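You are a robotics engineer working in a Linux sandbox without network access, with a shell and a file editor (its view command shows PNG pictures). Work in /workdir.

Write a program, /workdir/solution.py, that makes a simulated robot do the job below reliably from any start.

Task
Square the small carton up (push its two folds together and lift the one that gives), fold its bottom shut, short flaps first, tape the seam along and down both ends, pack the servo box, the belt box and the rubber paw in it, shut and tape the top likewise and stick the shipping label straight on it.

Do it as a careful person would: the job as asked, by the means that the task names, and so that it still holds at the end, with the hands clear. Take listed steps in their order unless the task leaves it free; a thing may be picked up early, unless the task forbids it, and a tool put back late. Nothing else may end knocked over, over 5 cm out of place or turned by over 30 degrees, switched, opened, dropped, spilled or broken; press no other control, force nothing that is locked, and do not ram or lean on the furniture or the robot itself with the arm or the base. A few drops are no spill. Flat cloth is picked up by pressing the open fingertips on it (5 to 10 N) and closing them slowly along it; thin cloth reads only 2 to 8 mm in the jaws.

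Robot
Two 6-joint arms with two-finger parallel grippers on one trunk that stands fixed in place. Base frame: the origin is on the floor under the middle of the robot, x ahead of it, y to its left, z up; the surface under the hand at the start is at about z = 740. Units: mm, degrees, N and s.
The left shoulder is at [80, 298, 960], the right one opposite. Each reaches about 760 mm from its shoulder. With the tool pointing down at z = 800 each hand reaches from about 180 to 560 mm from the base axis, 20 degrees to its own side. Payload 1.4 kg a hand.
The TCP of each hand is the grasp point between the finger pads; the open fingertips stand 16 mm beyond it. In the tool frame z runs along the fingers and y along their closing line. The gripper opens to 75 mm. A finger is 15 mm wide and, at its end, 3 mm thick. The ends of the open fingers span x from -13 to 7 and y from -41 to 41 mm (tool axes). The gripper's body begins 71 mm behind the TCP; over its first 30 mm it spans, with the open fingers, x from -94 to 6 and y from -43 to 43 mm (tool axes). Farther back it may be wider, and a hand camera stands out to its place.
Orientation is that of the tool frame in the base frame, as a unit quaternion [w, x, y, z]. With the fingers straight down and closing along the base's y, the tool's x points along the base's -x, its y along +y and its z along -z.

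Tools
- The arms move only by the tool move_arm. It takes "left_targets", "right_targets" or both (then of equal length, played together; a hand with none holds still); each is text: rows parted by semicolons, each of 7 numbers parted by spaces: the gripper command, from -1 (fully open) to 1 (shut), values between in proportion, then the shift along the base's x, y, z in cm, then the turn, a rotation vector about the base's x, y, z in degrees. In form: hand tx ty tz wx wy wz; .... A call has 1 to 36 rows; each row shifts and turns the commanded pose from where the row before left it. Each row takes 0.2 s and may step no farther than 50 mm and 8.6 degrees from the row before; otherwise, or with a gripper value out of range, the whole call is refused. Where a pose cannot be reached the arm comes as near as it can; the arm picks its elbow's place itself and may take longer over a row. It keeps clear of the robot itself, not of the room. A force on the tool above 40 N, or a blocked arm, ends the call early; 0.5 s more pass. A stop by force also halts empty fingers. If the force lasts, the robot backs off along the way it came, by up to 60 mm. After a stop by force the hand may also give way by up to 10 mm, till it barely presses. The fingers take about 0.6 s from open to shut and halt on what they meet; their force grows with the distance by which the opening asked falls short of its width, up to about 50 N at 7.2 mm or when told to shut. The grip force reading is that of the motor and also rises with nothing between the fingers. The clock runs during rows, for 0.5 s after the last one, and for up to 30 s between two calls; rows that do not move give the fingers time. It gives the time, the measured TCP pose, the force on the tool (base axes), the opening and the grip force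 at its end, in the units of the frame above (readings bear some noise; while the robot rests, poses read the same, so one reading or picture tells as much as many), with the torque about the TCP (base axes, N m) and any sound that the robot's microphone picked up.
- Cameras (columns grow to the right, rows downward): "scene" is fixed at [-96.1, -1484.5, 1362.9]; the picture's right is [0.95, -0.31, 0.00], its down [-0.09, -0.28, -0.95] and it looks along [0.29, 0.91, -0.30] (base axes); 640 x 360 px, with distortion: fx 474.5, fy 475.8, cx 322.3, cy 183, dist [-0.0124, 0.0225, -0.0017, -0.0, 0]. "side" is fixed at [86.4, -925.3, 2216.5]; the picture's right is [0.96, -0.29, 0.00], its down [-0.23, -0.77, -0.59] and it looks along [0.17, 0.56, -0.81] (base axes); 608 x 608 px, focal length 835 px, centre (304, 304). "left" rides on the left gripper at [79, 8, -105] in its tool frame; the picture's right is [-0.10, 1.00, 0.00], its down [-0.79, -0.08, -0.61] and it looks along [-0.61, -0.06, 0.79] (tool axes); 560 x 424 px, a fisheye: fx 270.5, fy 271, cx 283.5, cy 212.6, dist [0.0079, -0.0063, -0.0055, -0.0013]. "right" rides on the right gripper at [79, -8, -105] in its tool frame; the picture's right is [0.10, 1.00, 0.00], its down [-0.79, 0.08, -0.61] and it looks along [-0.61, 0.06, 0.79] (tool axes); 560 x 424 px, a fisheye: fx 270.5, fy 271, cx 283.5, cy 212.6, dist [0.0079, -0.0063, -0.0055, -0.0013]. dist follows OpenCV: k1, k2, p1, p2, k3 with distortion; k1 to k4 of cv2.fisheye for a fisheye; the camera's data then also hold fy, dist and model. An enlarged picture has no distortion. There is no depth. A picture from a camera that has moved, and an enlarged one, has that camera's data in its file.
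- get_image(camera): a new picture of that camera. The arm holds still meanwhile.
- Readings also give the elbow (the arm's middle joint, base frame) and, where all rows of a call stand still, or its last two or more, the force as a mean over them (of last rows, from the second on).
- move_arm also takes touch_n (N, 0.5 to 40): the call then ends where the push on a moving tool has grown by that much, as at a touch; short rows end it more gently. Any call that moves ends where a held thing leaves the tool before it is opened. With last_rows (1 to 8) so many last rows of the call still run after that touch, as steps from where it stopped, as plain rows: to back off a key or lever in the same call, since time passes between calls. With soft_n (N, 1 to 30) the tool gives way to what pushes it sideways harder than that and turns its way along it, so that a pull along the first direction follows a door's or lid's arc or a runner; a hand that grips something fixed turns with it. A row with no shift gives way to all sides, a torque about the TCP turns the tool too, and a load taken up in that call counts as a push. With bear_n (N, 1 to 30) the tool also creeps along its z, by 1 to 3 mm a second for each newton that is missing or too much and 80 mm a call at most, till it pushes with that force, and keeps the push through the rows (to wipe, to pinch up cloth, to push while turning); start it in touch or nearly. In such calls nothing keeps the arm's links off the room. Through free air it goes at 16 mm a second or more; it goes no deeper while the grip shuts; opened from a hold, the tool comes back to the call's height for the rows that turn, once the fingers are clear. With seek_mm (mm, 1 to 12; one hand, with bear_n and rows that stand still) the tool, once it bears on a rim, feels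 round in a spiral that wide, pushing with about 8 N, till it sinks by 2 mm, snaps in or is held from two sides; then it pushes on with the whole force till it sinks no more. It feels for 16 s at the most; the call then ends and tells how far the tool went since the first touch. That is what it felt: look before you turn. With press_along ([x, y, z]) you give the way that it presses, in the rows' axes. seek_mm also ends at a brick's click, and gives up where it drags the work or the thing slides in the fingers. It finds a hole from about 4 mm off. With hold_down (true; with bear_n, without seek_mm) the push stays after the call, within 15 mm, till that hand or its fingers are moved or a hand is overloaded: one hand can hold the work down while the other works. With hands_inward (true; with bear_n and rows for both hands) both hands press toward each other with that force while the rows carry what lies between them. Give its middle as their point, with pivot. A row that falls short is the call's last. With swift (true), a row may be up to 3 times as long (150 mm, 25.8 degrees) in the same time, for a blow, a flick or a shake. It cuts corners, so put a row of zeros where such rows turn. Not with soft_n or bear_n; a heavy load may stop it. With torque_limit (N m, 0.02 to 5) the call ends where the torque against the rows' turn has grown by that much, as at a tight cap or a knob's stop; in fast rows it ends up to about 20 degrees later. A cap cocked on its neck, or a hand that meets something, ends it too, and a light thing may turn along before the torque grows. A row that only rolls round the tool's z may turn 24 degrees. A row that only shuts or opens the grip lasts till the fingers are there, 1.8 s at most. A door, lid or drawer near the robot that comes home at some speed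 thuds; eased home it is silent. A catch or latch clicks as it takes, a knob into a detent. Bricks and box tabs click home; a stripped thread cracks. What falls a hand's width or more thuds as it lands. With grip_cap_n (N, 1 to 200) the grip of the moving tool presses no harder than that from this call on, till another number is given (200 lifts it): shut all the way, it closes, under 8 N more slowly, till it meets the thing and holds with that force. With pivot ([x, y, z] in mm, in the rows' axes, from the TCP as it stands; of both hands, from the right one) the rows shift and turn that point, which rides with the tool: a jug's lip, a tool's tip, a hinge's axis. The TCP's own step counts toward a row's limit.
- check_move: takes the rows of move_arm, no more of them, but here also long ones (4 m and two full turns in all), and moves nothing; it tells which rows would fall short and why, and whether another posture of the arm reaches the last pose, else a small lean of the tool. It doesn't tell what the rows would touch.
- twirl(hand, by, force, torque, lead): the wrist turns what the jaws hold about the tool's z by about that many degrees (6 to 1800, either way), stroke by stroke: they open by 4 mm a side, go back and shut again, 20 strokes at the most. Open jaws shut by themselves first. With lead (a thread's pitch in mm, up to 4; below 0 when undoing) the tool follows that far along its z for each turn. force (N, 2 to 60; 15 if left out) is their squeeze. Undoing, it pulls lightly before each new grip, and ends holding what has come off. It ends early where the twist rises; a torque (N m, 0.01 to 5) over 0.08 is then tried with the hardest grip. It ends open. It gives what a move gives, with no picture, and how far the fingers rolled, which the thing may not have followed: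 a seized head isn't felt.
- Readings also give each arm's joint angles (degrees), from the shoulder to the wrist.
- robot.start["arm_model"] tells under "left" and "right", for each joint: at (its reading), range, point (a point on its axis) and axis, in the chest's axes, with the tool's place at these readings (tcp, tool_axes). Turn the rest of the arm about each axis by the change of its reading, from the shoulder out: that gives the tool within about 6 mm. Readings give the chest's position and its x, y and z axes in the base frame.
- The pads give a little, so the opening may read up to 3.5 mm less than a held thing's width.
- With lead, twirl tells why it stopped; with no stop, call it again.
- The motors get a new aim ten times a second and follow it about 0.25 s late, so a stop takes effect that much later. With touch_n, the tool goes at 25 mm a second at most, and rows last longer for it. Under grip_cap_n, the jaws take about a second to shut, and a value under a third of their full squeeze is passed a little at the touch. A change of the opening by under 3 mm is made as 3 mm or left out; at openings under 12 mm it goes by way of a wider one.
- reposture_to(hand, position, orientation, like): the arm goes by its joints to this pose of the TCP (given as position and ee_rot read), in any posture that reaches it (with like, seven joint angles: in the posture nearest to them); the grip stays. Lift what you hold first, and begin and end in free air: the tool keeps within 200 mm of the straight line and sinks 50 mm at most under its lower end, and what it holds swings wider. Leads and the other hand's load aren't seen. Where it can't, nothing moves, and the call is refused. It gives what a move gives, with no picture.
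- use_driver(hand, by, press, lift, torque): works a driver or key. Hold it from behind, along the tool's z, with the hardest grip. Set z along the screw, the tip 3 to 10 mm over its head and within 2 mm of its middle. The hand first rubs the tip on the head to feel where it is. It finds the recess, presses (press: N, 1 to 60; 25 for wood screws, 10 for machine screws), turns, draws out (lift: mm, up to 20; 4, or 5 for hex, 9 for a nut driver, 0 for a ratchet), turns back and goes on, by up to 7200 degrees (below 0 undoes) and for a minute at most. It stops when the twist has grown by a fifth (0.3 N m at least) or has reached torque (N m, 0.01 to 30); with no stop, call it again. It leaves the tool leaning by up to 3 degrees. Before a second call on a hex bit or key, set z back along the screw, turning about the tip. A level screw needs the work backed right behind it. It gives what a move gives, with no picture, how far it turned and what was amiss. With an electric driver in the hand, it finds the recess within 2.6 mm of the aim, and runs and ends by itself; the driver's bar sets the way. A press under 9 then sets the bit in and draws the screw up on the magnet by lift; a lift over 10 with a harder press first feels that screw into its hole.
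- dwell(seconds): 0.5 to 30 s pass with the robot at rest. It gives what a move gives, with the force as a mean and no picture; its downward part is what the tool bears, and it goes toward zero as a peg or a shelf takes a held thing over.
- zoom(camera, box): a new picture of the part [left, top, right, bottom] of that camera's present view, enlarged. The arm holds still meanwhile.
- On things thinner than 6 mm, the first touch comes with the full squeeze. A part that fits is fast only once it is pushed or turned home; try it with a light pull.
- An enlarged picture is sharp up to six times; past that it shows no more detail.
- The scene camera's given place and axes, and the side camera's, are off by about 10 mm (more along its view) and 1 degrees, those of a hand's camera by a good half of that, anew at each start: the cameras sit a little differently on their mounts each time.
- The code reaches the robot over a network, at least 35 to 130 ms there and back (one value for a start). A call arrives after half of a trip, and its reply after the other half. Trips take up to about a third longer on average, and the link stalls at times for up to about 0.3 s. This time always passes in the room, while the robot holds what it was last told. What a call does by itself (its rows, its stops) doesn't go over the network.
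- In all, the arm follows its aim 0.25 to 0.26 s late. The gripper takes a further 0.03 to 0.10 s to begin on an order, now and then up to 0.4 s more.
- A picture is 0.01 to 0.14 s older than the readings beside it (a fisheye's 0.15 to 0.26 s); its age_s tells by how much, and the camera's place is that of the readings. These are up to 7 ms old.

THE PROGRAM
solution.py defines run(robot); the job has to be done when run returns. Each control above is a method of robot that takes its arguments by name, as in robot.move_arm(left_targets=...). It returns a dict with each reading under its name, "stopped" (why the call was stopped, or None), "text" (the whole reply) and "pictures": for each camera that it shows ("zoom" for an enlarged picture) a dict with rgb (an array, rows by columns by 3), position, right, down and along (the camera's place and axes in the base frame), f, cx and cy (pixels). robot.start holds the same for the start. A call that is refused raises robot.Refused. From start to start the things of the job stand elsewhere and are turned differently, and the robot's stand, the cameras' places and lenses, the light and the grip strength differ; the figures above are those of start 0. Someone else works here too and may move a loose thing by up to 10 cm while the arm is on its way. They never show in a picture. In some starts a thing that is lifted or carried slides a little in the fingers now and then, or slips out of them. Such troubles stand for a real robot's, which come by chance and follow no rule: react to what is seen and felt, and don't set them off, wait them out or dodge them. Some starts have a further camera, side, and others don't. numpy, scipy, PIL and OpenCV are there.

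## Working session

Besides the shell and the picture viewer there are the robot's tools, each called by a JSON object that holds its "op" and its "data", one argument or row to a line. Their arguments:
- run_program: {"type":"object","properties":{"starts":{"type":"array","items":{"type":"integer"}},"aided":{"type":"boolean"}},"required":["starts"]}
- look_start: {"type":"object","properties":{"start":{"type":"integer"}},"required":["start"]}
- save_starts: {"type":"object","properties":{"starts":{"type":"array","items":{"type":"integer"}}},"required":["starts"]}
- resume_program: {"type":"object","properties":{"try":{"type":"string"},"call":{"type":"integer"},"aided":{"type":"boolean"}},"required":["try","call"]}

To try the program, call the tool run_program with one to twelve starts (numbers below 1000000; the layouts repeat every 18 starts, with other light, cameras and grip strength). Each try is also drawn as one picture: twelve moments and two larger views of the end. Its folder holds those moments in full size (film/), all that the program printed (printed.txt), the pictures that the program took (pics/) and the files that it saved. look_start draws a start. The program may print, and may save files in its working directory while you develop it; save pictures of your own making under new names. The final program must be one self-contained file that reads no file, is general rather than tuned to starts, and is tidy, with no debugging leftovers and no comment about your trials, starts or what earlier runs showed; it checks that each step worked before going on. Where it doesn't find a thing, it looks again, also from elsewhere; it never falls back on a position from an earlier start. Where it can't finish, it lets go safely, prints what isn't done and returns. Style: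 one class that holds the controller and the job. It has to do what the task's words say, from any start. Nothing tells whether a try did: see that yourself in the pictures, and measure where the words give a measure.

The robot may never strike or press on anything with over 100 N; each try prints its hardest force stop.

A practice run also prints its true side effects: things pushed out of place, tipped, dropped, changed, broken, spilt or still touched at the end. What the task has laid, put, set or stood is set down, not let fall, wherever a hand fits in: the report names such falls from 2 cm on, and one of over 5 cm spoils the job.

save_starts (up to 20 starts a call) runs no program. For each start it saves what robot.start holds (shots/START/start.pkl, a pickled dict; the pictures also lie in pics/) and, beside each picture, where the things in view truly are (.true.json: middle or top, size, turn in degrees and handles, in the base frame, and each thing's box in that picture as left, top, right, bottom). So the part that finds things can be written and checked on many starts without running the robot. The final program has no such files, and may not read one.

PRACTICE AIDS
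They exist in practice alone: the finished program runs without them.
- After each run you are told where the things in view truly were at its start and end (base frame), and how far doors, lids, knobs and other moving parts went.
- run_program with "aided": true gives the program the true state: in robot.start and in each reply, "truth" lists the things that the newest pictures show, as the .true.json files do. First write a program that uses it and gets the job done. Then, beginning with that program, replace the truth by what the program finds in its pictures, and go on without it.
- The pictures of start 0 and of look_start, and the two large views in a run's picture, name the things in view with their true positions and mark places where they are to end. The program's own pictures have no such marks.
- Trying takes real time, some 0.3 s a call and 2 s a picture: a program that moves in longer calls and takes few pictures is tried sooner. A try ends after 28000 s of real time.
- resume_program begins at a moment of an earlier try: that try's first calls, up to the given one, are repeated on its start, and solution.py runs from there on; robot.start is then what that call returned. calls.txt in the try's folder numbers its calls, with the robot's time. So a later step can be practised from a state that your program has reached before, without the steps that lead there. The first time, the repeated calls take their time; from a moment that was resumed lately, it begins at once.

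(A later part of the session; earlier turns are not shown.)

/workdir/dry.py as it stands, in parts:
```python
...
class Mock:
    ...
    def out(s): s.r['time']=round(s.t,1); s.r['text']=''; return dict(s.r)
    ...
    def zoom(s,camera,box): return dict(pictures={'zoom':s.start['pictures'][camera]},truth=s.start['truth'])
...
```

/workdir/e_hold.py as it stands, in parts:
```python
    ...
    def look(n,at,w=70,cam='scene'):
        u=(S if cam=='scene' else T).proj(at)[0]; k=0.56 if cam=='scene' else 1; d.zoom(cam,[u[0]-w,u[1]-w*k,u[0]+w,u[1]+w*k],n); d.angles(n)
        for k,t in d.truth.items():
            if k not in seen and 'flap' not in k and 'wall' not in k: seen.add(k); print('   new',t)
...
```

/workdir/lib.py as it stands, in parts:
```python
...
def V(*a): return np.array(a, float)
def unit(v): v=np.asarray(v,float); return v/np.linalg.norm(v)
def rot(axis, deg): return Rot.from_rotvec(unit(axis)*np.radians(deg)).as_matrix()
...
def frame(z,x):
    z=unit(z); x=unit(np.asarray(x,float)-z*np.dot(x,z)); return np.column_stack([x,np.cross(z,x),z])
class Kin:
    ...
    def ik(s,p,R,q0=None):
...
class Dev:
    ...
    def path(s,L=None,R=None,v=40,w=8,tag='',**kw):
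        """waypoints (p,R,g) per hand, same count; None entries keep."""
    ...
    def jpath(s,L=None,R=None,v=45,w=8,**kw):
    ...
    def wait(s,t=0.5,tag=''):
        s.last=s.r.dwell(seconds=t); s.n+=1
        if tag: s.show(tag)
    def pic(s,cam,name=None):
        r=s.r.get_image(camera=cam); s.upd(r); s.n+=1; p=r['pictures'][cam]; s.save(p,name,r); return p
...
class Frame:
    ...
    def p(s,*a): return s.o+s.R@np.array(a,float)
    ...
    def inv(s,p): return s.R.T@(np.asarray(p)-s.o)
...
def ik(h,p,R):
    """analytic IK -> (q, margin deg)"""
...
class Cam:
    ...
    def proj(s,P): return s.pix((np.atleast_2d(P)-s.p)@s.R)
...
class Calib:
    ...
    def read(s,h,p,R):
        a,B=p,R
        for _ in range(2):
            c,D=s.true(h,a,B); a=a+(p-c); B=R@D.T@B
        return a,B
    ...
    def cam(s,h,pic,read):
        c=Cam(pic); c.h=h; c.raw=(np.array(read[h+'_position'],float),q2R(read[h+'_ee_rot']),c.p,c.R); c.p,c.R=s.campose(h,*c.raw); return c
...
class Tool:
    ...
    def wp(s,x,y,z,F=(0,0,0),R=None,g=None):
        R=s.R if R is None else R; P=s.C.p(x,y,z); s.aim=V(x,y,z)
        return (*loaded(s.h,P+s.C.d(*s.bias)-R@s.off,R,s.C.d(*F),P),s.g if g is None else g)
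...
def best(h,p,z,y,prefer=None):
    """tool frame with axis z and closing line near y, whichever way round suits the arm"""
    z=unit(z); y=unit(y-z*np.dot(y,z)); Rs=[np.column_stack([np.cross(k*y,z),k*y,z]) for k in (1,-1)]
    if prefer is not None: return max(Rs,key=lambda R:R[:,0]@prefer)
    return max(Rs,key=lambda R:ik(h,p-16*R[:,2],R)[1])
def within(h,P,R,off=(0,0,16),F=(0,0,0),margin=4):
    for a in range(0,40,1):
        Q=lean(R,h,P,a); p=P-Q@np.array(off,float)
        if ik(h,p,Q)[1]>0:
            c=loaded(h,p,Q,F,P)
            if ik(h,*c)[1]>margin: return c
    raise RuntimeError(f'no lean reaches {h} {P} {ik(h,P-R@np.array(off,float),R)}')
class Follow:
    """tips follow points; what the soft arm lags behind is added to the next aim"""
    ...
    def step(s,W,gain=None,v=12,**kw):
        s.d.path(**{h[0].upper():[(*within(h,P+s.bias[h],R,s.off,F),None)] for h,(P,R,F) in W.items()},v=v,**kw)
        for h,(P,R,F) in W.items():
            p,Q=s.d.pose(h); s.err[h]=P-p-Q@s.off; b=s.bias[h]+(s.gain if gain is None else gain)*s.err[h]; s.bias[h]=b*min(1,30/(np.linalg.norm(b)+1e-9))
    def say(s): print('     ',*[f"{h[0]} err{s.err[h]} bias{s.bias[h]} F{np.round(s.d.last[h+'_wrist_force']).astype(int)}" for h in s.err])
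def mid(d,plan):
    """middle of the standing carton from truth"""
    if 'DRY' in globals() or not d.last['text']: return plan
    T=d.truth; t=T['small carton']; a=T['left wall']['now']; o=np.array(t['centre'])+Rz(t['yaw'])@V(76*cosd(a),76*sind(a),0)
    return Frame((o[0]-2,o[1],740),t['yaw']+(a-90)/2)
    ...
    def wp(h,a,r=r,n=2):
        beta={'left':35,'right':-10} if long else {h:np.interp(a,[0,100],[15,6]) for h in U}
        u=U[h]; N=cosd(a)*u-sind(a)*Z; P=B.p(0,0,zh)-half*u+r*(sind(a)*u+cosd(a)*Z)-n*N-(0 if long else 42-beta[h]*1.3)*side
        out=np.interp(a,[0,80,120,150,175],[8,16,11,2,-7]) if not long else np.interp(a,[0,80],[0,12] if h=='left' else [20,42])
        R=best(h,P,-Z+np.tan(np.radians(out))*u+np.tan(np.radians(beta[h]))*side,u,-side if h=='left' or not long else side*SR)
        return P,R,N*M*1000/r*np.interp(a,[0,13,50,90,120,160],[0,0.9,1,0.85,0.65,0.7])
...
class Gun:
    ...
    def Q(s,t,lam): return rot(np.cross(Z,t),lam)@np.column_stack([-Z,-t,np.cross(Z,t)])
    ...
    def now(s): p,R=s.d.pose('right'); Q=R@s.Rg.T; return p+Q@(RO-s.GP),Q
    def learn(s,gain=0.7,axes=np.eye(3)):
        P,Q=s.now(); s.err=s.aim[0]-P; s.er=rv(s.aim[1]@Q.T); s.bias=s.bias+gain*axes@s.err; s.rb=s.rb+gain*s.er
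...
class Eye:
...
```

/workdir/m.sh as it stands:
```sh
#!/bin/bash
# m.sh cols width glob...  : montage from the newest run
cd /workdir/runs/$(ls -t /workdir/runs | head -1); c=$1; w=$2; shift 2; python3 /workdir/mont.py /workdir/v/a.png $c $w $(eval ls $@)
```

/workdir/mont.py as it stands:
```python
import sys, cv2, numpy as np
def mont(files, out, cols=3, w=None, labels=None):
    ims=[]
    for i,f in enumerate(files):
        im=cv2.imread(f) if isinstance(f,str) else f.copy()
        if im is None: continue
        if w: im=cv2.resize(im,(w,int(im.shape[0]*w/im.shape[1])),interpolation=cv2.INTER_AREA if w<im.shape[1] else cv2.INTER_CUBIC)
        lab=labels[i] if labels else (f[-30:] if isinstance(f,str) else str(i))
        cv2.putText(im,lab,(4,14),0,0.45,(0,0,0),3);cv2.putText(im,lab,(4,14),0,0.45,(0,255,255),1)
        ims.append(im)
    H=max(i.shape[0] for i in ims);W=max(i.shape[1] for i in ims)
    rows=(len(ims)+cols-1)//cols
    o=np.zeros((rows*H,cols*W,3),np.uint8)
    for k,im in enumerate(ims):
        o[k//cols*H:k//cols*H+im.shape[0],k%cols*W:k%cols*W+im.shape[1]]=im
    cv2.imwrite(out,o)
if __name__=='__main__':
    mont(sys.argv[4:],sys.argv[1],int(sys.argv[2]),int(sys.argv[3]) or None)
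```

View /workdir/v/a.png

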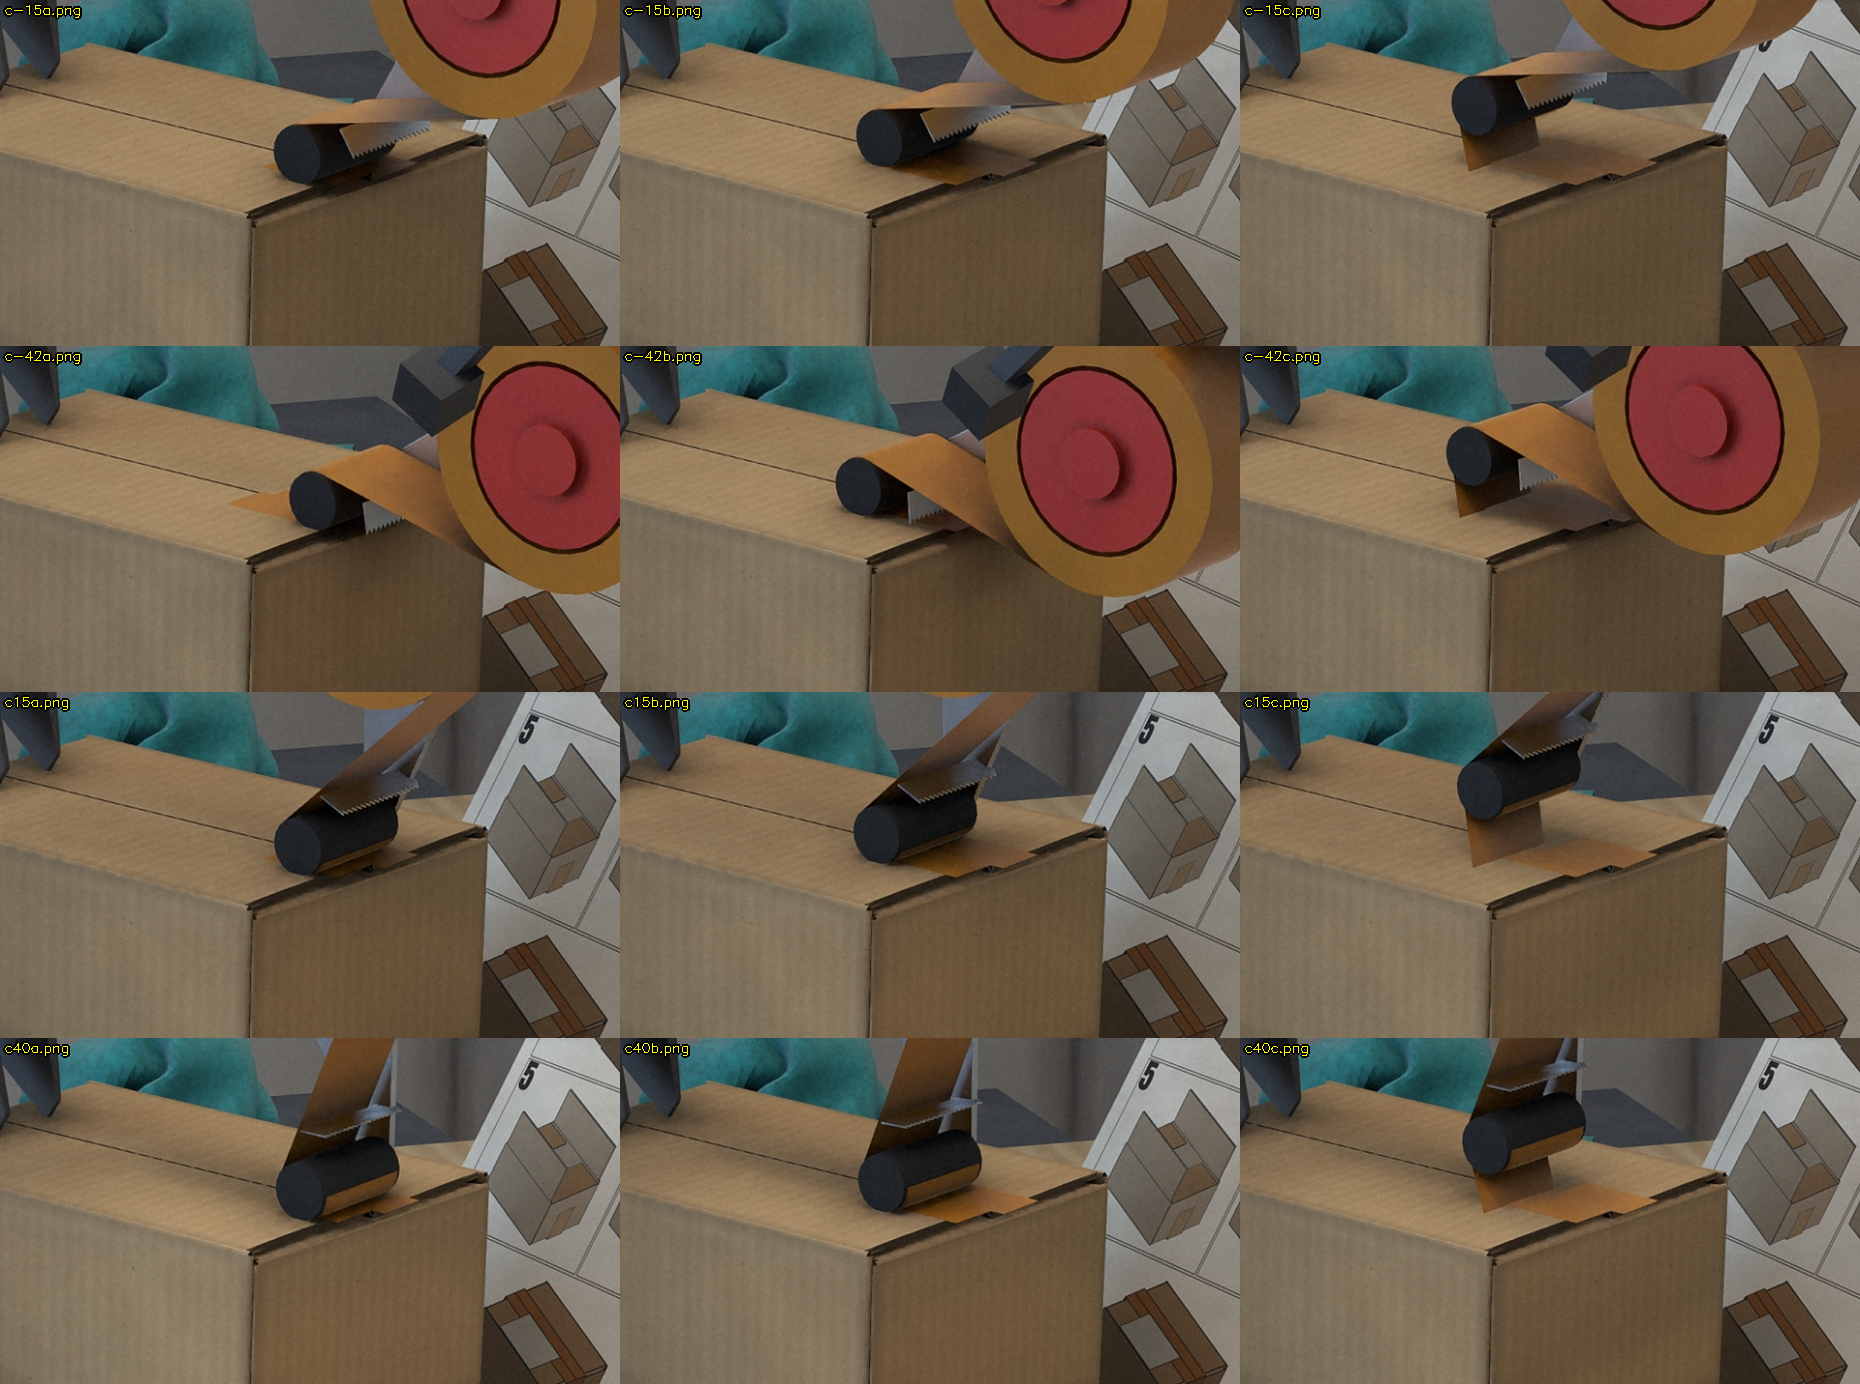

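```bash
cd /workdir
cat dry.py; cat geo.py; cat e_hold.py; cat mk.py
```

```text
"""dry run of solution.py on a mock robot (perfect tracking) to catch IK / syntax errors"""
import sys, os, pickle, json, glob, runpy, io, contextlib, numpy as np
from scipy.spatial.transform import Rotation as Rot
S=int(sys.argv[1]) if len(sys.argv)>1 and sys.argv[1].isdigit() else 0
FROM=[a for a in sys.argv if a.endswith('.pkl')]; TRACE=[]
class Mock:
    class Refused(Exception): pass
    def __init__(s):
        s.start=pickle.load(open(f'/workdir/shots/{S}/start.pkl','rb')); T={}
        for f in glob.glob(f'/workdir/shots/{S}/pics/*.true.json'):
            for t in json.load(open(f))['things']: T[t['name']]=t
        
        if FROM:
            o=pickle.load(open('/workdir/runs/'+FROM[0],'rb')); s.start.update(o['read']); T.update({t['name']:t for t in o['truth']})
            f=pickle.load(open('/tmp/from.pk','rb'))
            for h,(p,R) in f['cmd'].items(): q=Rot.from_matrix(R).as_quat(); s.start[h+'_position']=list(p); s.start[h+'_ee_rot']=[q[3],*q[:3]]
        s.start['truth']=list(T.values()); s.r=dict(s.start); s.r['stopped']=None; s.t=0
    def out(s): s.r['time']=round(s.t,1); s.r['text']=''; return dict(s.r)
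    def move_arm(s,**k):
        step={'left':[],'right':[]}
        for h in ('left','right'):
            if h+'_targets' not in k: continue
            rows=np.array([[float(x) for x in r.split()] for r in k[h+'_targets'].split(';')]); assert len(rows)<=36
            p=np.array(s.r[h+'_position'],float); q=s.r[h+'_ee_rot']; R=Rot.from_quat([*q[1:],q[0]]); m=3 if k.get('swift') else 1
            for r in rows:
                assert np.linalg.norm(r[1:4])<=5*m and np.linalg.norm(r[4:])<=8.6*m,r
                p=p+r[1:4]*10; R=Rot.from_rotvec(np.radians(r[4:]))*R; step[h].append((p,R.as_matrix(),(1-r[0])*37.5))
            q=R.as_quat(); s.r[h+'_position']=list(p); s.r[h+'_ee_rot']=[q[3],*q[:3]]; s.r[h+'_width']=(1-r[0])*37.5
        for i in range(len(rows)):
            TRACE.append((len({t[0] for t in TRACE})-(i>0),{h:step[h][i] if step[h] else (np.array(s.r[h+'_position'],float),Rot.from_quat([*s.r[h+'_ee_rot'][1:],s.r[h+'_ee_rot'][0]]).as_matrix(),s.r[h+'_width']) for h in step}))
        s.t+=0.2*len(rows)+0.5; return s.out()
    def dwell(s,seconds): s.t+=seconds; o=s.out(); o['left_mean force']=o['right_mean force']=[0,0,0]; return o
    def get_image(s,camera): return dict(pictures={camera:s.start['pictures'][camera]},truth=s.start['truth'])
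    def zoom(s,camera,box): return dict(pictures={'zoom':s.start['pictures'][camera]},truth=s.start['truth'])
os.makedirs('/tmp/dry',exist_ok=True); os.chdir('/tmp/dry'); m=Mock(); buf=io.StringIO()
try:
    with contextlib.redirect_stdout(buf): runpy.run_path('/workdir/solution.py')['run'](m)
    print('dry ok, t=%.0f'%m.t)
except Exception as e:
    import traceback; tb=traceback.extract_tb(e.__traceback__)
    print('DRY FAIL',repr(e)); [print('  ',f.lineno,f.line[:150]) for f in tb if f.filename.endswith('solution.py')]
if '-v' in sys.argv: print(buf.getvalue())
pickle.dump(TRACE,open('/tmp/dry/trace.pk','wb'))
if '-g' in sys.argv:
    exec(open('/workdir/geo.py').read()); res={}
    for c,T in TRACE:
        A={h:arm_spheres(h,*T[h]) for h in T}; r=(gap(A['left'][0],A['right'][0]),*[(A[h][0][:,2]-A[h][0][:,3]).min()-740 for h in T],*[A[h][1] for h in T],min(boxgap(A[h][0],*BEAM) for h in T))
        res[c]=np.minimum(res.get(c,r),r)
    print('call: armgap lowL lowR marginL marginR beam'); print(' | '.join('%d: %d %d %d %d %d %d'%(c,*r) for c,r in res.items()))
"""offline geometry: spheres for arm/hand, boxes for things, ortho drawings"""
exec(open('/workdir/lib.py').read())
from scipy.spatial.distance import cdist
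def hand_spheres(h,w):
    S=[]
    for z in np.linspace(14,-68,13):
        t=16-z; lo=np.interp(t,[0,16,87],[-4,-13,-94]); th=np.interp(t,[0,25,70,87],[3,7,20,20])
        for x in np.linspace(lo+th/2,7-th/2,max(2,int((7-lo)/9))):
            for sg in (1,-1): S.append((x,sg*(w/2+th/2),z,th/2))
    for x in np.linspace(-80,-8,6):
        for y in np.linspace(-30,30,4): S.append((x,y,-86,15))
    for z in (-110,-130): S.append((-44,0,z,32))
    cy=8 if h=='left' else -8
    for x in (0,20,40,60): S.append((x,cy*x/79,-112,9))
    S.append((84,cy,-112,17))
    return np.array(S,float)
def arm_spheres(h,p,R,w=75):
    q,m=ik(h,p,R); _,_,P,A=fk(h,q); S=hand_spheres(h,w); S=np.c_[p+S[:,:3]@R.T,S[:,3]]
    E=[]
    for a,b,r in ((P[1],P[2],38),(P[2],P[3],36),(P[3],P[4],40)):
        for t in np.linspace(0,1,max(2,int(np.linalg.norm(b-a)/25))): E.append([*(a+(b-a)*t),r])
    E.append([*(P[4]+45*A[4]*(-1 if h=='right' else 1)),35])
    return np.vstack([S,E]),m,q
BEAM=(V(60,0,821),np.eye(3),V(200,800,72))
def gap(A,B): return (cdist(A[:,:3],B[:,:3])-A[:,3:]-B[:,3]).min()
def boxgap(S,c,R,size):
    d=np.abs((S[:,:3]-c)@R)-np.array(size)/2
    return (np.linalg.norm(np.maximum(d,0),axis=1)+np.minimum(d.max(1),0)-S[:,3]).min()
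def gun_spheres(p,Q):
    """p = place of G origin (table level), Q = G axes"""
    S=[(x,-15,29,15) for x in np.linspace(-145,-30,9)]+[(142,-50,z,12) for z in (12,29,46)]+[(131,-28,z,5) for z in (8,29,50)]
    S+=[(35+34*cosd(a),11+34*sind(a),z,20) for a in range(0,360,30) for z in (22,38)]
    S+=[(x,-15-(x+10)*0.2,4,14) for x in np.linspace(-10,125,8)]
    S=np.array(S,float); return np.c_[p+S[:,:3]@Q.T,S[:,3]]
def draw(frames,name='/workdir/v/g.png',k=0.42):
    """frames: list of (spheres list, boxes list)"""
    out=[]
    for sph,boxes in frames:
        col=[]
        for ax,(u0,v0),(W,H) in (((1,0),(520,720),(1100,760)),((1,2),(520,1330),(1100,620))):
            im=np.full((int(H*k),int(W*k),3),255,np.uint8); px=lambda P:(int((u0-P[ax[0]])*k),int((v0-P[ax[1]])*k))
            if ax[1]==2: cv2.line(im,px(V(0,600,740)),px(V(0,-600,740)),(0,0,0))
            for c,R,size in boxes:
                C=[c+R@(V(i,j,l)*size/2) for i in(-1,1) for j in(-1,1) for l in(-1,1)]
                for a in range(8):
                    for b in (1,2,4):
                        if not a&b: cv2.line(im,px(C[a]),px(C[a|b]),(30,110,170))
            for S,c in zip(sph,((200,60,0),(0,0,200),(0,150,0))):
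                for s in S: cv2.circle(im,px(s),max(1,int(s[3]*k)),c,1)
            col.append(im)
        out.append(np.vstack(col))
    n=min(4,len(out)); out+=[out[0]*0+255]*(-len(out)%n)
    cv2.imwrite(name,np.vstack([np.hstack(out[i:i+n]) for i in range(0,len(out),n)]))
def run(robot):
    d=Dev(robot); st=d.pic('scene'); S=Cam(st); T=Cam(d.pic('side')); seen=set(d.truth)
    def look(n,at,w=70,cam='scene'):
        u=(S if cam=='scene' else T).proj(at)[0]; k=0.56 if cam=='scene' else 1; d.zoom(cam,[u[0]-w,u[1]-w*k,u[0]+w,u[1]+w*k],n); d.angles(n)
        for k,t in d.truth.items():
            if k not in seen and 'flap' not in k and 'wall' not in k: seen.add(k); print('   new',t)
    B1=Frame((415,-58,740),-59); B=mid(d,B1); G=Frame((400,-502,740),8); g=Gun(d)
    G1=Frame(G.p(*g.GP)-Rz(18)@g.GP,18); R=G1.R@g.Rg
    RL=best('left',B.p(-60,0,230),B.d(0.55,0,-1),B.d(0,1,0),B.d(-1,0,0))
    d.jpath(R=[(G1.p(*g.GP+V(-10,0,150)),R,-0.6)],L=[(*within('left',B.p(-70,0,255),RL),-1)]); d.go('right',G1.p(*g.GP+V(-10,0,45))); d.go('right',G1.p(*g.GP),v=10); d.settle('right',G1.p(*g.GP),R,1)
    d.grip('right',1,tag='grip'); look('a0',G.p(0,0,50)); print(d.truth.get('red tape gun'))
    d.path(R=[g.wp(G1.p(*RO+V(0,0,z)),G1.R,w=w) for z,w in ((5,1),(130,1))],v=15); look('a1',G.p(0,0,130)); print(d.truth.get('red tape gun'),g.now()[0],G1.p(*RO+V(0,0,130)))
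    f=Follow(d,gain=0.4)
    for z,F,gg in ((222,0,-1),(205,6,-1),(190,10,-0.6),(180,13,0),(177,15,0.2)):
        d.g['left']=gg; f.step({'left':(B.p(-70,0,z),RL,-F*Z)}); f.say()
    look('a2',B.p(0,0,170)); B=mid(d,B1); t=B.d(-1,0,0)
    d.jpath(R=[g.wp(B.p(190,0,200),g.Q(t,0)),g.wp(B.p(160,0,140),g.Q(t,3))]); g.learn(0.9); d.path(R=[g.wp(B.p(150,0,140),g.Q(t,3))]); g.learn(0.9); print(g.bias,g.rb,g.err,g.er)
    look('a3',B.p(130,0,170),45); look('a3s',B.p(130,0,170),70,'side')
"""mk.py exp.py [RUN [call]] : solution.py = lib + exp; with RUN the commanded poses at that call are embedded"""
import sys,pickle,glob
pre='CMD0=None\n'
if len(sys.argv)>2:
    run=glob.glob(f'/workdir/runs/{sys.argv[2]}*')[0]; calls=[l.split() for l in open(run+'/calls.txt') if l[0].isdigit()]
    n=int(sys.argv[3]) if len(sys.argv)>3 else int(calls[-1][0]); t=[float(c[1]) for c in calls if int(c[0])==n][0]; L=[]
    with open(run+'/log.pkl','rb') as f:
        while True:
            try: L.append(pickle.load(f))
            except EOFError: break
    e=[x for x in L if x[2]['time']<=t+0.15][-1]; c=e[1]
    if e[2]['stopped']: print('note: stopped at that call')
    pre='CMD0=%r\n'%{h:(c[h][0].round(2).tolist(),c[h][1].round(5).tolist()) for h in c}
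    pickle.dump(dict(read=e[2],cmd=c),open('/tmp/from.pk','wb')); print('resume',run[-10:],'call',n)
open('/workdir/solution.py','w').write(pre+open('/workdir/lib.py').read()+'\n'+open(sys.argv[1]).read())
```

```bash
cd /workdir && cat > e.py <<'E'
def run(robot):
    d=Dev(robot); look=Eye(d); g=Gun(d); g.bias=V(0,0,-3); g.rb=V(-1,0,0)
    B=mid(d,Frame((415,-58,740),-59)); t=B.d(-1,0,0); Y=np.outer(B.d(0,1,0),B.d(0,1,0))
    RL=best('left',B.p(-60,0,230),B.d(1.1,0,-1),B.d(0,1,0),B.d(-1,0,0)); f=Follow(d,gain=0.5); f.bias['left']=V(7,-4,4)
    f.step({'left':(B.p(-20,0,177),RL,-15*Z)},w=3); f.step({'left':(B.p(-20,0,177),RL,-15*Z)}); f.say()
    def go(x,z,lam,fz=0,fx=0,v=10,ax=None):
        d.path(R=[g.wp(B.p(x,0,z),g.Q(t,lam),B.d(fx,0,-fz))],v=v,w=4); g.learn(0.5,ax if ax is not None else Y if fz or fx else np.eye(3))
        if fz or fx: print('     roller',B.inv(g.now()[0]),'F',B.R.T@d.last['right_wrist_force'],'er',g.er)
    go(145,140,-12); go(135,140,-12); YZ=Y+np.outer(Z,Z)
    for F in (2,4,6):
        go(122,140,-12,0,-F,v=5,ax=YZ); d.wait(0.7); look(f'w{F}',B.p(113,0,150),40)
    go(122,165,-8,0,-4,v=5,ax=YZ); look('w7',B.p(113,0,150),40)
    go(122,182,0,0,-2,v=5); go(112,187,5,2,-1,v=5); go(90,186,10,7,0,v=5); look('x0',B.p(113,0,150),40)
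    go(60,186,15,8,0,v=8)
    d.path(L=[within('left',B.p(-40,0,200),RL),within('left',B.p(-80,0,240),RL)],v=15); look('x1',B.p(0,0,170),70)
    P=V(420,260,960); RV=frame(unit(B.p(-113,0,150)-P)*0.8-0.75*Z,-Z*0+V(0,-1,0.3)); RV=best('left',P,RV[:,2],RV[:,1],V(0,-1,1))
    d.jpath(L=[(*within('left',P,RV),-1)])
    go(0,186,25,8,-1,v=10); go(-60,186,38,8,-1,v=10); go(-100,186,46,8,-1,v=8); look('x2',B.p(-60,0,170),70)
    def far(n):
        look(n,B.p(-90,0,170),55); c=d.K.cam('left',d.pic('left'),d.last); u=c.proj(B.p(-113,0,160))[0]; d.zoom('left',[u[0]-80,u[1]-60,u[0]+80,u[1]+60],n+'l')
    go(-120,184,48,3,0,v=5); go(-127,170,50,1,0.5,v=5); far('y0')
    go(-126,145,50,0.5,1,v=5); go(-126,120,50,0.5,1,v=5); far('y1')
    go(-128,112,40,0.5,0,v=5); far('y2'); go(-132,105,28,0.5,0,v=5); far('y3'); go(-138,100,15,0.5,0,v=5); far('y4'); go(-170,100,15,v=8); far('y5')
E
python3 mk.py e.py 043 && python3 dry.py 0 043_start0/a3.pkl -g
```

```text
resume 043_start0 call 153
dry ok, t=50
call: armgap lowL lowR marginL marginR beam
0: 205 96 182 48 62 65 | 1: 208 103 182 62 62 65 | 2: 215 111 182 62 50 65 | 3: 243 111 182 62 50 65 | 4: 222 111 182 62 50 65 | 5: 206 111 182 62 50 65 | 6: 184 111 182 62 51 65 | 7: 176 111 182 62 55 65 | 8: 168 111 182 62 62 65 | 9: 152 111 182 62 65 65 | 10: 115 111 182 62 62 65 | 11: 71 111 182 62 57 65 | 12: 46 124 182 63 57 65 | 13: 60 182 182 5 57 65 | 14: 232 182 182 5 57 65 | 15: 140 182 182 5 38 65 | 16: 63 182 182 5 29 65 | 17: 39 182 182 5 23 65 | 18: 33 182 182 5 22 65 | 19: 35 182 182 5 22 65 | 20: 46 182 182 5 23 65 | 21: 55 182 182 5 26 65 | 22: 90 182 182 5 33 65 | 23: 134 182 182 5 40 65 | 24: 147 182 182 5 44 65
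```

```bash
cd /workdir && cat >> lib.py <<'E'

def view(h,c,at,fix=None):
    """tool pose that puts the hand camera at c, looking at `at`"""
    sg=1 if h=='left' else -1; a=unit((-0.61,-0.06*sg,0.79)); Ct=frame(a,V(0,1,0)); out=[]
    for r in range(0,360,10):
        Cw=rot(at-c,r)@frame(at-c,np.cross(at-c,V(0.01,0,1))); R=Cw@Ct.T; p=c-R@V(79,8*sg,-105); q,m=ik(h,p,R)
        out.append((min(m,30)+(fix(p,R) if fix else -20*R[2,2]),p,R))
    return max(out,key=lambda o:o[0])[1:]
E
python3 - <<'E'
s=open('/workdir/e.py').read()
a=s.index("    P=V(420,260,960)"); b=s.index("    go(0,186,25")
s=s[:a]+"    d.jpath(L=[(*view('left',V(400,300,1020),B.p(-113,0,150)),-1)])\n"+s[b:]
open('/workdir/e.py','w').write(s)
E
python3 mk.py e.py 043 && python3 dry.py 0 043_start0/a3.pkl -g
```

```text
resume 043_start0 call 153
dry ok, t=47
call: armgap lowL lowR marginL marginR beam
0: 205 96 182 48 62 65 | 1: 208 103 182 62 62 65 | 2: 215 111 182 62 50 65 | 3: 243 111 182 62 50 65 | 4: 222 111 182 62 50 65 | 5: 206 111 182 62 50 65 | 6: 184 111 182 62 51 65 | 7: 176 111 182 62 55 65 | 8: 168 111 182 62 62 65 | 9: 152 111 182 62 65 65 | 10: 115 111 182 62 62 65 | 11: 71 111 182 62 57 65 | 12: 46 124 182 63 57 65 | 13: 74 182 182 30 57 65 | 14: 103 182 182 30 57 65 | 15: 18 182 182 30 38 65 | 16: -7 182 182 30 29 65 | 17: 6 182 182 30 23 65 | 18: 17 182 182 30 22 65 | 19: 9 182 182 30 22 65 | 20: 9 182 182 30 23 65 | 21: -7 182 182 30 26 65 | 22: -11 182 182 30 33 65 | 23: 6 182 182 30 40 65 | 24: 7 182 182 30 44 65
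```

```bash
cd /workdir && sed -i 's/V(400,300,1020)/V(440,380,1000)/' e.py && python3 mk.py e.py 043 && python3 dry.py 0 043_start0/a3.pkl -g
```

```text
resume 043_start0 call 153
dry ok, t=48
call: armgap lowL lowR marginL marginR beam
0: 205 96 182 48 62 65 | 1: 208 103 182 62 62 65 | 2: 215 111 182 62 50 65 | 3: 243 111 182 62 50 65 | 4: 222 111 182 62 50 65 | 5: 206 111 182 62 50 65 | 6: 184 111 182 62 51 65 | 7: 176 111 182 62 55 65 | 8: 168 111 182 62 62 65 | 9: 152 111 182 62 65 65 | 10: 115 111 182 62 62 65 | 11: 71 111 182 62 57 65 | 12: 46 124 182 63 57 65 | 13: 77 182 182 7 57 65 | 14: 196 182 182 7 57 65 | 15: 114 182 182 7 38 65 | 16: 60 182 182 7 29 65 | 17: 36 182 182 7 23 65 | 18: 33 182 182 7 22 65 | 19: 35 182 182 7 22 65 | 20: 48 182 182 7 23 65 | 21: 57 182 182 7 26 65 | 22: 77 182 182 7 33 65 | 23: 97 182 182 7 40 65 | 24: 97 182 182 7 44 65
```

{"op": "resume_program", "data": {
  "try": "043_start0",
  "call": 153,
  "aided": true
}}

```text
start 0: the program ran to its end; ended at 288 s after 55 calls; force stops 0; side effects: parcel gun is still touched; picture: runs/046_start0/film.png
truly, at the start (base frame, mm): small carton middle [419.0, -71.0, 742.0], turned -84.0 degrees; servo box middle [389.0, 236.0, 764.0], turned 114.0 degrees; small carton inside top [377.0, -75.0, 818.0], turned -84.0 degrees; belt box middle [294.0, 255.0, 761.0], turned 109.0 degrees; rubber paw middle [350.0, 333.0, 764.0], turned -69.0 degrees; shipping label middle [541.0, 209.0, 815.0], turned -98.0 degrees; order board middle [335.0, 271.0, 744.0], turned 111.0 degrees; small carton left bottom flap middle [334.0, -45.0, 748.0], turned to 0.0 degrees (shut 90.0, open 0.0); small carton front bottom flap middle [333.0, -80.0, 742.0], turned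 to 0.0 degrees (shut 90.0, open 0.0); small carton left wall middle [416.0, -36.0, 748.0], turned to 2.0 degrees (shut 90.0, open 0.0); small carton back bottom flap middle [348.0, -229.0, 751.0], turned to 0.0 degrees (shut 90.0, open 0.0); label feeder middle [567.0, 205.0, 777.0], turned -98.0 degrees; small carton right bottom flap middle [356.0, -264.0, 744.0], turned to -0.0 degrees (shut 90.0, open 0.0); small carton back wall middle [434.0, -221.0, 751.0], turned to 178.0 degrees (shut 90.0, open 0.0); small carton left top flap middle [498.0, -28.0, 748.0], turned to 0.0 degrees (shut 90.0, open 0.0); small carton front top flap middle [505.0, -63.0, 742.0], turned to 0.0 degrees (shut 90.0, open 0.0)
truly, at the end (base frame, mm): small carton middle [387.0, -132.0, 864.0], turned -51.0 degrees; servo box middle [389.0, 236.0, 764.0], turned 114.0 degrees; small carton inside top [447.0, -84.0, 906.0], turned -51.0 degrees; belt box middle [294.0, 255.0, 761.0], turned 109.0 degrees; rubber paw middle [350.0, 333.0, 764.0], turned -69.0 degrees; shipping label middle [541.0, 209.0, 815.0], turned -98.0 degrees; red tape gun middle [328.0, 96.0, 993.0], turned -46.0 degrees; order board middle [335.0, 271.0, 744.0], turned 111.0 degrees; small carton left bottom flap middle [401.0, -30.0, 903.0], turned to 98.0 degrees (shut 90.0, open 0.0); small carton left wall middle [379.0, 1.0, 864.0], turned to 87.4 degrees (shut 90.0, open 0.0); label feeder middle [567.0, 205.0, 777.0], turned -98.0 degrees; small carton back bottom flap middle [481.0, -65.0, 912.0], turned to 90.4 degrees (shut 90.0, open 0.0); small carton front bottom flap middle [417.0, -108.0, 912.0], turned to 90.5 degrees (shut 90.0, open 0.0); small carton left top flap middle [379.0, 1.0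, 781.0], turned to 0.0 degrees (shut 90.0, open 0.0); teal t-shirt middle [589.0, 429.0, 772.0], its own corners (two of the hem, then the upper outer ends) [[504.0, 415.0, 742.0], [581.0, 433.0, 741.0], [637.0, 331.0, 741.0], [532.0, 503.0, 741.0]], the middle of its top edge [679.0, 402.0, 742.0], 20% lying open; small carton back wall middle [511.0, -41.0, 864.0], turned to 92.6 degrees (shut 90.0, open 0.0)
truly, parts that move: small carton left bottom flap turns from 90 (shut) to 0 (open) degrees: 0 at the start, 0 to 98 on the way, 98 at the end; small carton front bottom flap turns from 90 (shut) to 0 (open) degrees: 0 at the start, 0 to 90.5 on the way, 90.5 at the end; small carton left wall turns from 90 (shut) to 0 (open) degrees: 2 at the start, 2 to 87.4 on the way, 87.4 at the end; small carton back bottom flap turns from 90 (shut) to 0 (open) degrees: 0 at the start, 0 to 90.6 on the way, 90.4 at the end; small carton right bottom flap turns from 90 (shut) to 0 (open) degrees: -0 at the start, -0 to 98.6 on the way, 98.6 at the end; small carton back wall turns from 90 (shut) to 0 (open) degrees: 178 at the start, 92.6 to 178 on the way, 92.6 at the end; small carton left top flap turns from 90 (shut) to 0 (open) degrees: 0 at the start, 0 to 0 on the way, 0 at the end; small carton front top flap turns from 90 (shut) to 0 (open) degrees: 0 at the start, 0 to 6.3 on the way, 6.3 at the end
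.6 | b LRFB 98.0 98.6 90.5 90.6 | t LRFB 0.0 ? 6.3 1.2 | [378.0, -130.0, 864.0] -58.0 90 call 21
     roller [ 43.7  -7.2 182.8] F [0.8 0.4 3.5] er [ 1.1 -0.3  0.4]
x1 walls L/R/B 87.4 ? 92.6 | b LRFB 98.0 98.6 90.5 90.5 | t LRFB 0.0 ? 6.3 1.1 | [378.0, -130.0, 864.0] -58.0 90 call 24
     roller [-28.7   3.8 183.7] F [ 1.9 -1.7  1.3] er [-1.7  0.  -1.1]
     roller [-103.7    8.7  181. ] F [ 2.8 -1.8  0.5] er [-3.4 -0.3 -1.6]
     roller [-162.9    5.   144.3] F [ 3.  -2.8 -4.6] er [-4.1 -3.6 -2.4]
x2 walls L/R/B 87.4 ? 92.6 | b LRFB 98.0 98.6 90.5 90.4 | t LRFB 0.0 ? 6.3 1.1 | [387.0, -132.0, 864.0] -51.0 90 call 29
   new {'name': 'order board', 'centre': [335.0, 271.0, 744.0], 'size': [200.0, 160.0, 8.0], 'yaw': 111.0, 'tilt': 0, 'foot_top_z': [740.0, 748.0]}
   new {'name': 'label feeder', 'centre': [567.0, 205.0, 777.0], 'size': [120.0, 118.0, 75.0], 'yaw': -98.0, 'tilt': 0, 'foot_top_z': [740.0, 815.0]}
   new {'name': 'teal t-shirt', 'centre': [589.0, 429.0, 772.0], 'corners': [[485.0, 431.0, 751.0], [639.0, 315.0, 752.0], [699.0, 410.0, 746.0], [516.0, 526.0, 744.0]], 'top_z': 848.0, 'own_corners': [[504.0, 415.0, 742.0], [581.0, 433.0, 741.0], [637.0, 331.0, 741.0], [532.0, 503.0, 741.0]], 'lies_open': 0.2, 'neck': [679.0, 402.0, 742.0]}
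     roller [-155.     0.1  172.3] F [ 7.2 -0.7 -8.4] er [0.9 1.4 1. ]
     roller [-149.1   -1.   175. ] F [-0.5  0.8 -2.9] er [2.1 2.  1.5]
y0 walls L/R/B 87.4 ? 92.6 | b LRFB 98.0 98.6 90.5 90.4 | t LRFB 0.0 ? 6.3 1.0 | [387.0, -132.0, 864.0] -51.0 90 call 32
     roller [-141.1   -5.5  150.7] F [-2.2  1.6 -3.6] er [3.1 1.7 1.6]
     roller [-142.8   -3.2  126.2] F [-4.9  2.3 -4. ] er [1.6 0.8 0.9]
y1 walls L/R/B 87.4 ? 92.6 | b LRFB 98.0 98.6 90.5 90.4 | t LRFB 0.0 ? 6.3 1.0 | [387.0, -132.0, 864.0] -51.0 90 call 37
     roller [-154.5    3.3  113.2] F [-5.   3.3 -3.9] er [-0.5  0.1 -0.6]
y2 walls L/R/B 87.4 ? 92.6 | b LRFB 98.0 98.6 90.5 90.4 | t LRFB 0.0 ? 6.3 1.0 | [387.0, -132.0, 864.0] -51.0 90 call 41
     roller [-161.3    2.7  107.6] F [-3.1  2.3 -5.1] er [-0.3  0.1  0.1]
y3 walls L/R/B 87.4 ? 92.6 | b LRFB 98.0 98.6 90.5 90.4 | t LRFB 0.0 ? 6.3 1.0 | [387.0, -132.0, 864.0] -51.0 90 call 45
     roller [-164.4    0.7  102.7] F [-2.1  2.2 -3.7] er [ 0.3 -0.  -0.2]
y4 walls L/R/B 87.4 ? 92.6 | b LRFB 98.0 98.6 90.5 90.4 | t LRFB 0.0 ? 6.3 1.0 | [387.0, -132.0, 864.0] -51.0 90 call 49
y5 walls L/R/B 87.4 ? 92.6 | b LRFB 98.0 98.6 90.5 90.4 | t LRFB 0.0 ? 6.3 1.0 | [387.0, -132.0, 864.0] -51.0 90 call 53
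```

```bash
cd /workdir && head -22 runs/046_start0/printed.txt; ./m.sh 4 470 '[wxy]*.png'
```

```text
      l err[  7.6 -11.8   6.9] bias[ 17.1 -18.4  10.6] F[-6  6 17]
     roller [158.4  11.3 140.5] F [ 7.5  1.3 -2.3] er [3.2 3.9 2.1]
w2 walls L/R/B 87.4 ? 92.6 | b LRFB 98.0 98.6 90.5 90.6 | t LRFB 0.0 ? 6.3 1.1 | [378.0, -129.0, 864.0] -58.0 90 call 9
     roller [154.5   7.8 140.4] F [ 4.2 -1.1 -5.3] er [2.2 3.  1.2]
w4 walls L/R/B 87.4 ? 92.6 | b LRFB 98.0 98.6 90.5 90.6 | t LRFB 0.0 ? 6.3 1.1 | [378.0, -129.0, 864.0] -58.0 90 call 12
     roller [150.7   5.2 140.6] F [ 6.3 -0.2 -2.7] er [0.9 1.4 0.2]
w6 walls L/R/B 87.4 ? 92.6 | b LRFB 98.0 98.6 90.5 90.6 | t LRFB 0.0 ? 6.3 1.1 | [378.0, -129.0, 864.0] -58.0 90 call 15
     roller [151.   -3.  153.1] F [ 7.7 -0.5 -7.9] er [-0.1 -1.5 -0. ]
w7 walls L/R/B 87.4 ? 92.6 | b LRFB 98.0 98.6 90.5 90.6 | t LRFB 0.0 ? 6.3 1.1 | [378.0, -129.0, 864.0] -58.0 90 call 17
     roller [ 75.  -19.4 186.5] F [ 2.5  2.8 -2.5] er [-8.1 -8.5 -5.1]
     roller [ 74.2 -12.5 185.4] F [2.7 3.9 0. ] er [-2.6 -4.1 -1.9]
     roller [ 69.3  -6.1 183.5] F [0.5 1.7 4.3] er [ 0.7 -0.6  0.2]
x0 walls L/R/B 87.4 ? 92.6 | b LRFB 98.0 98.6 90.5 90.6 | t LRFB 0.0 ? 6.3 1.2 | [378.0, -130.0, 864.0] -58.0 90 call 21
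     roller [ 43.7  -7.2 182.8] F [0.8 0.4 3.5] er [ 1.1 -0.3  0.4]
x1 walls L/R/B 87.4 ? 92.6 | b LRFB 98.0 98.6 90.5 90.5 | t LRFB 0.0 ? 6.3 1.1 | [378.0, -130.0, 864.0] -58.0 90 call 24
     roller [-28.7   3.8 183.7] F [ 1.9 -1.7  1.3] er [-1.7  0.  -1.1]
     roller [-103.7    8.7  181. ] F [ 2.8 -1.8  0.5] er [-3.4 -0.3 -1.6]
     roller [-162.9    5.   144.3] F [ 3.  -2.8 -4.6] er [-4.1 -3.6 -2.4]
x2 walls L/R/B 87.4 ? 92.6 | b LRFB 98.0 98.6 90.5 90.4 | t LRFB 0.0 ? 6.3 1.1 | [387.0, -132.0, 864.0] -51.0 90 call 29
   new {'name': 'order board', 'centre': [335.0, 271.0, 744.0], 'size': [200.0, 160.0, 8.0], 'yaw': 111.0, 'tilt': 0, 'foot_top_z': [740.0, 748.0]}
   new {'name': 'label feeder', 'centre': [567.0, 205.0, 777.0], 'size': [120.0, 118.0, 75.0], 'yaw': -98.0, 'tilt': 0, 'foot_top_z': [740.0, 815.0]}
   new {'name': 'teal t-shirt', 'centre': [589.0, 429.0, 772.0], 'corners': [[485.0, 431.0, 751.0], [639.0, 315.0, 752.0], [699.0, 410.0, 746.0], [516.0, 526.0, 744.0]], 'top_z': 848.0, 'own_corners': [[504.0, 415.0, 742.0], [581.0, 433.0, 741.0], [637.0, 331.0, 741.0], [532.0, 503.0, 741.0]], 'lies_open': 0.2, 'neck': [679.0, 402.0, 742.0]}
```

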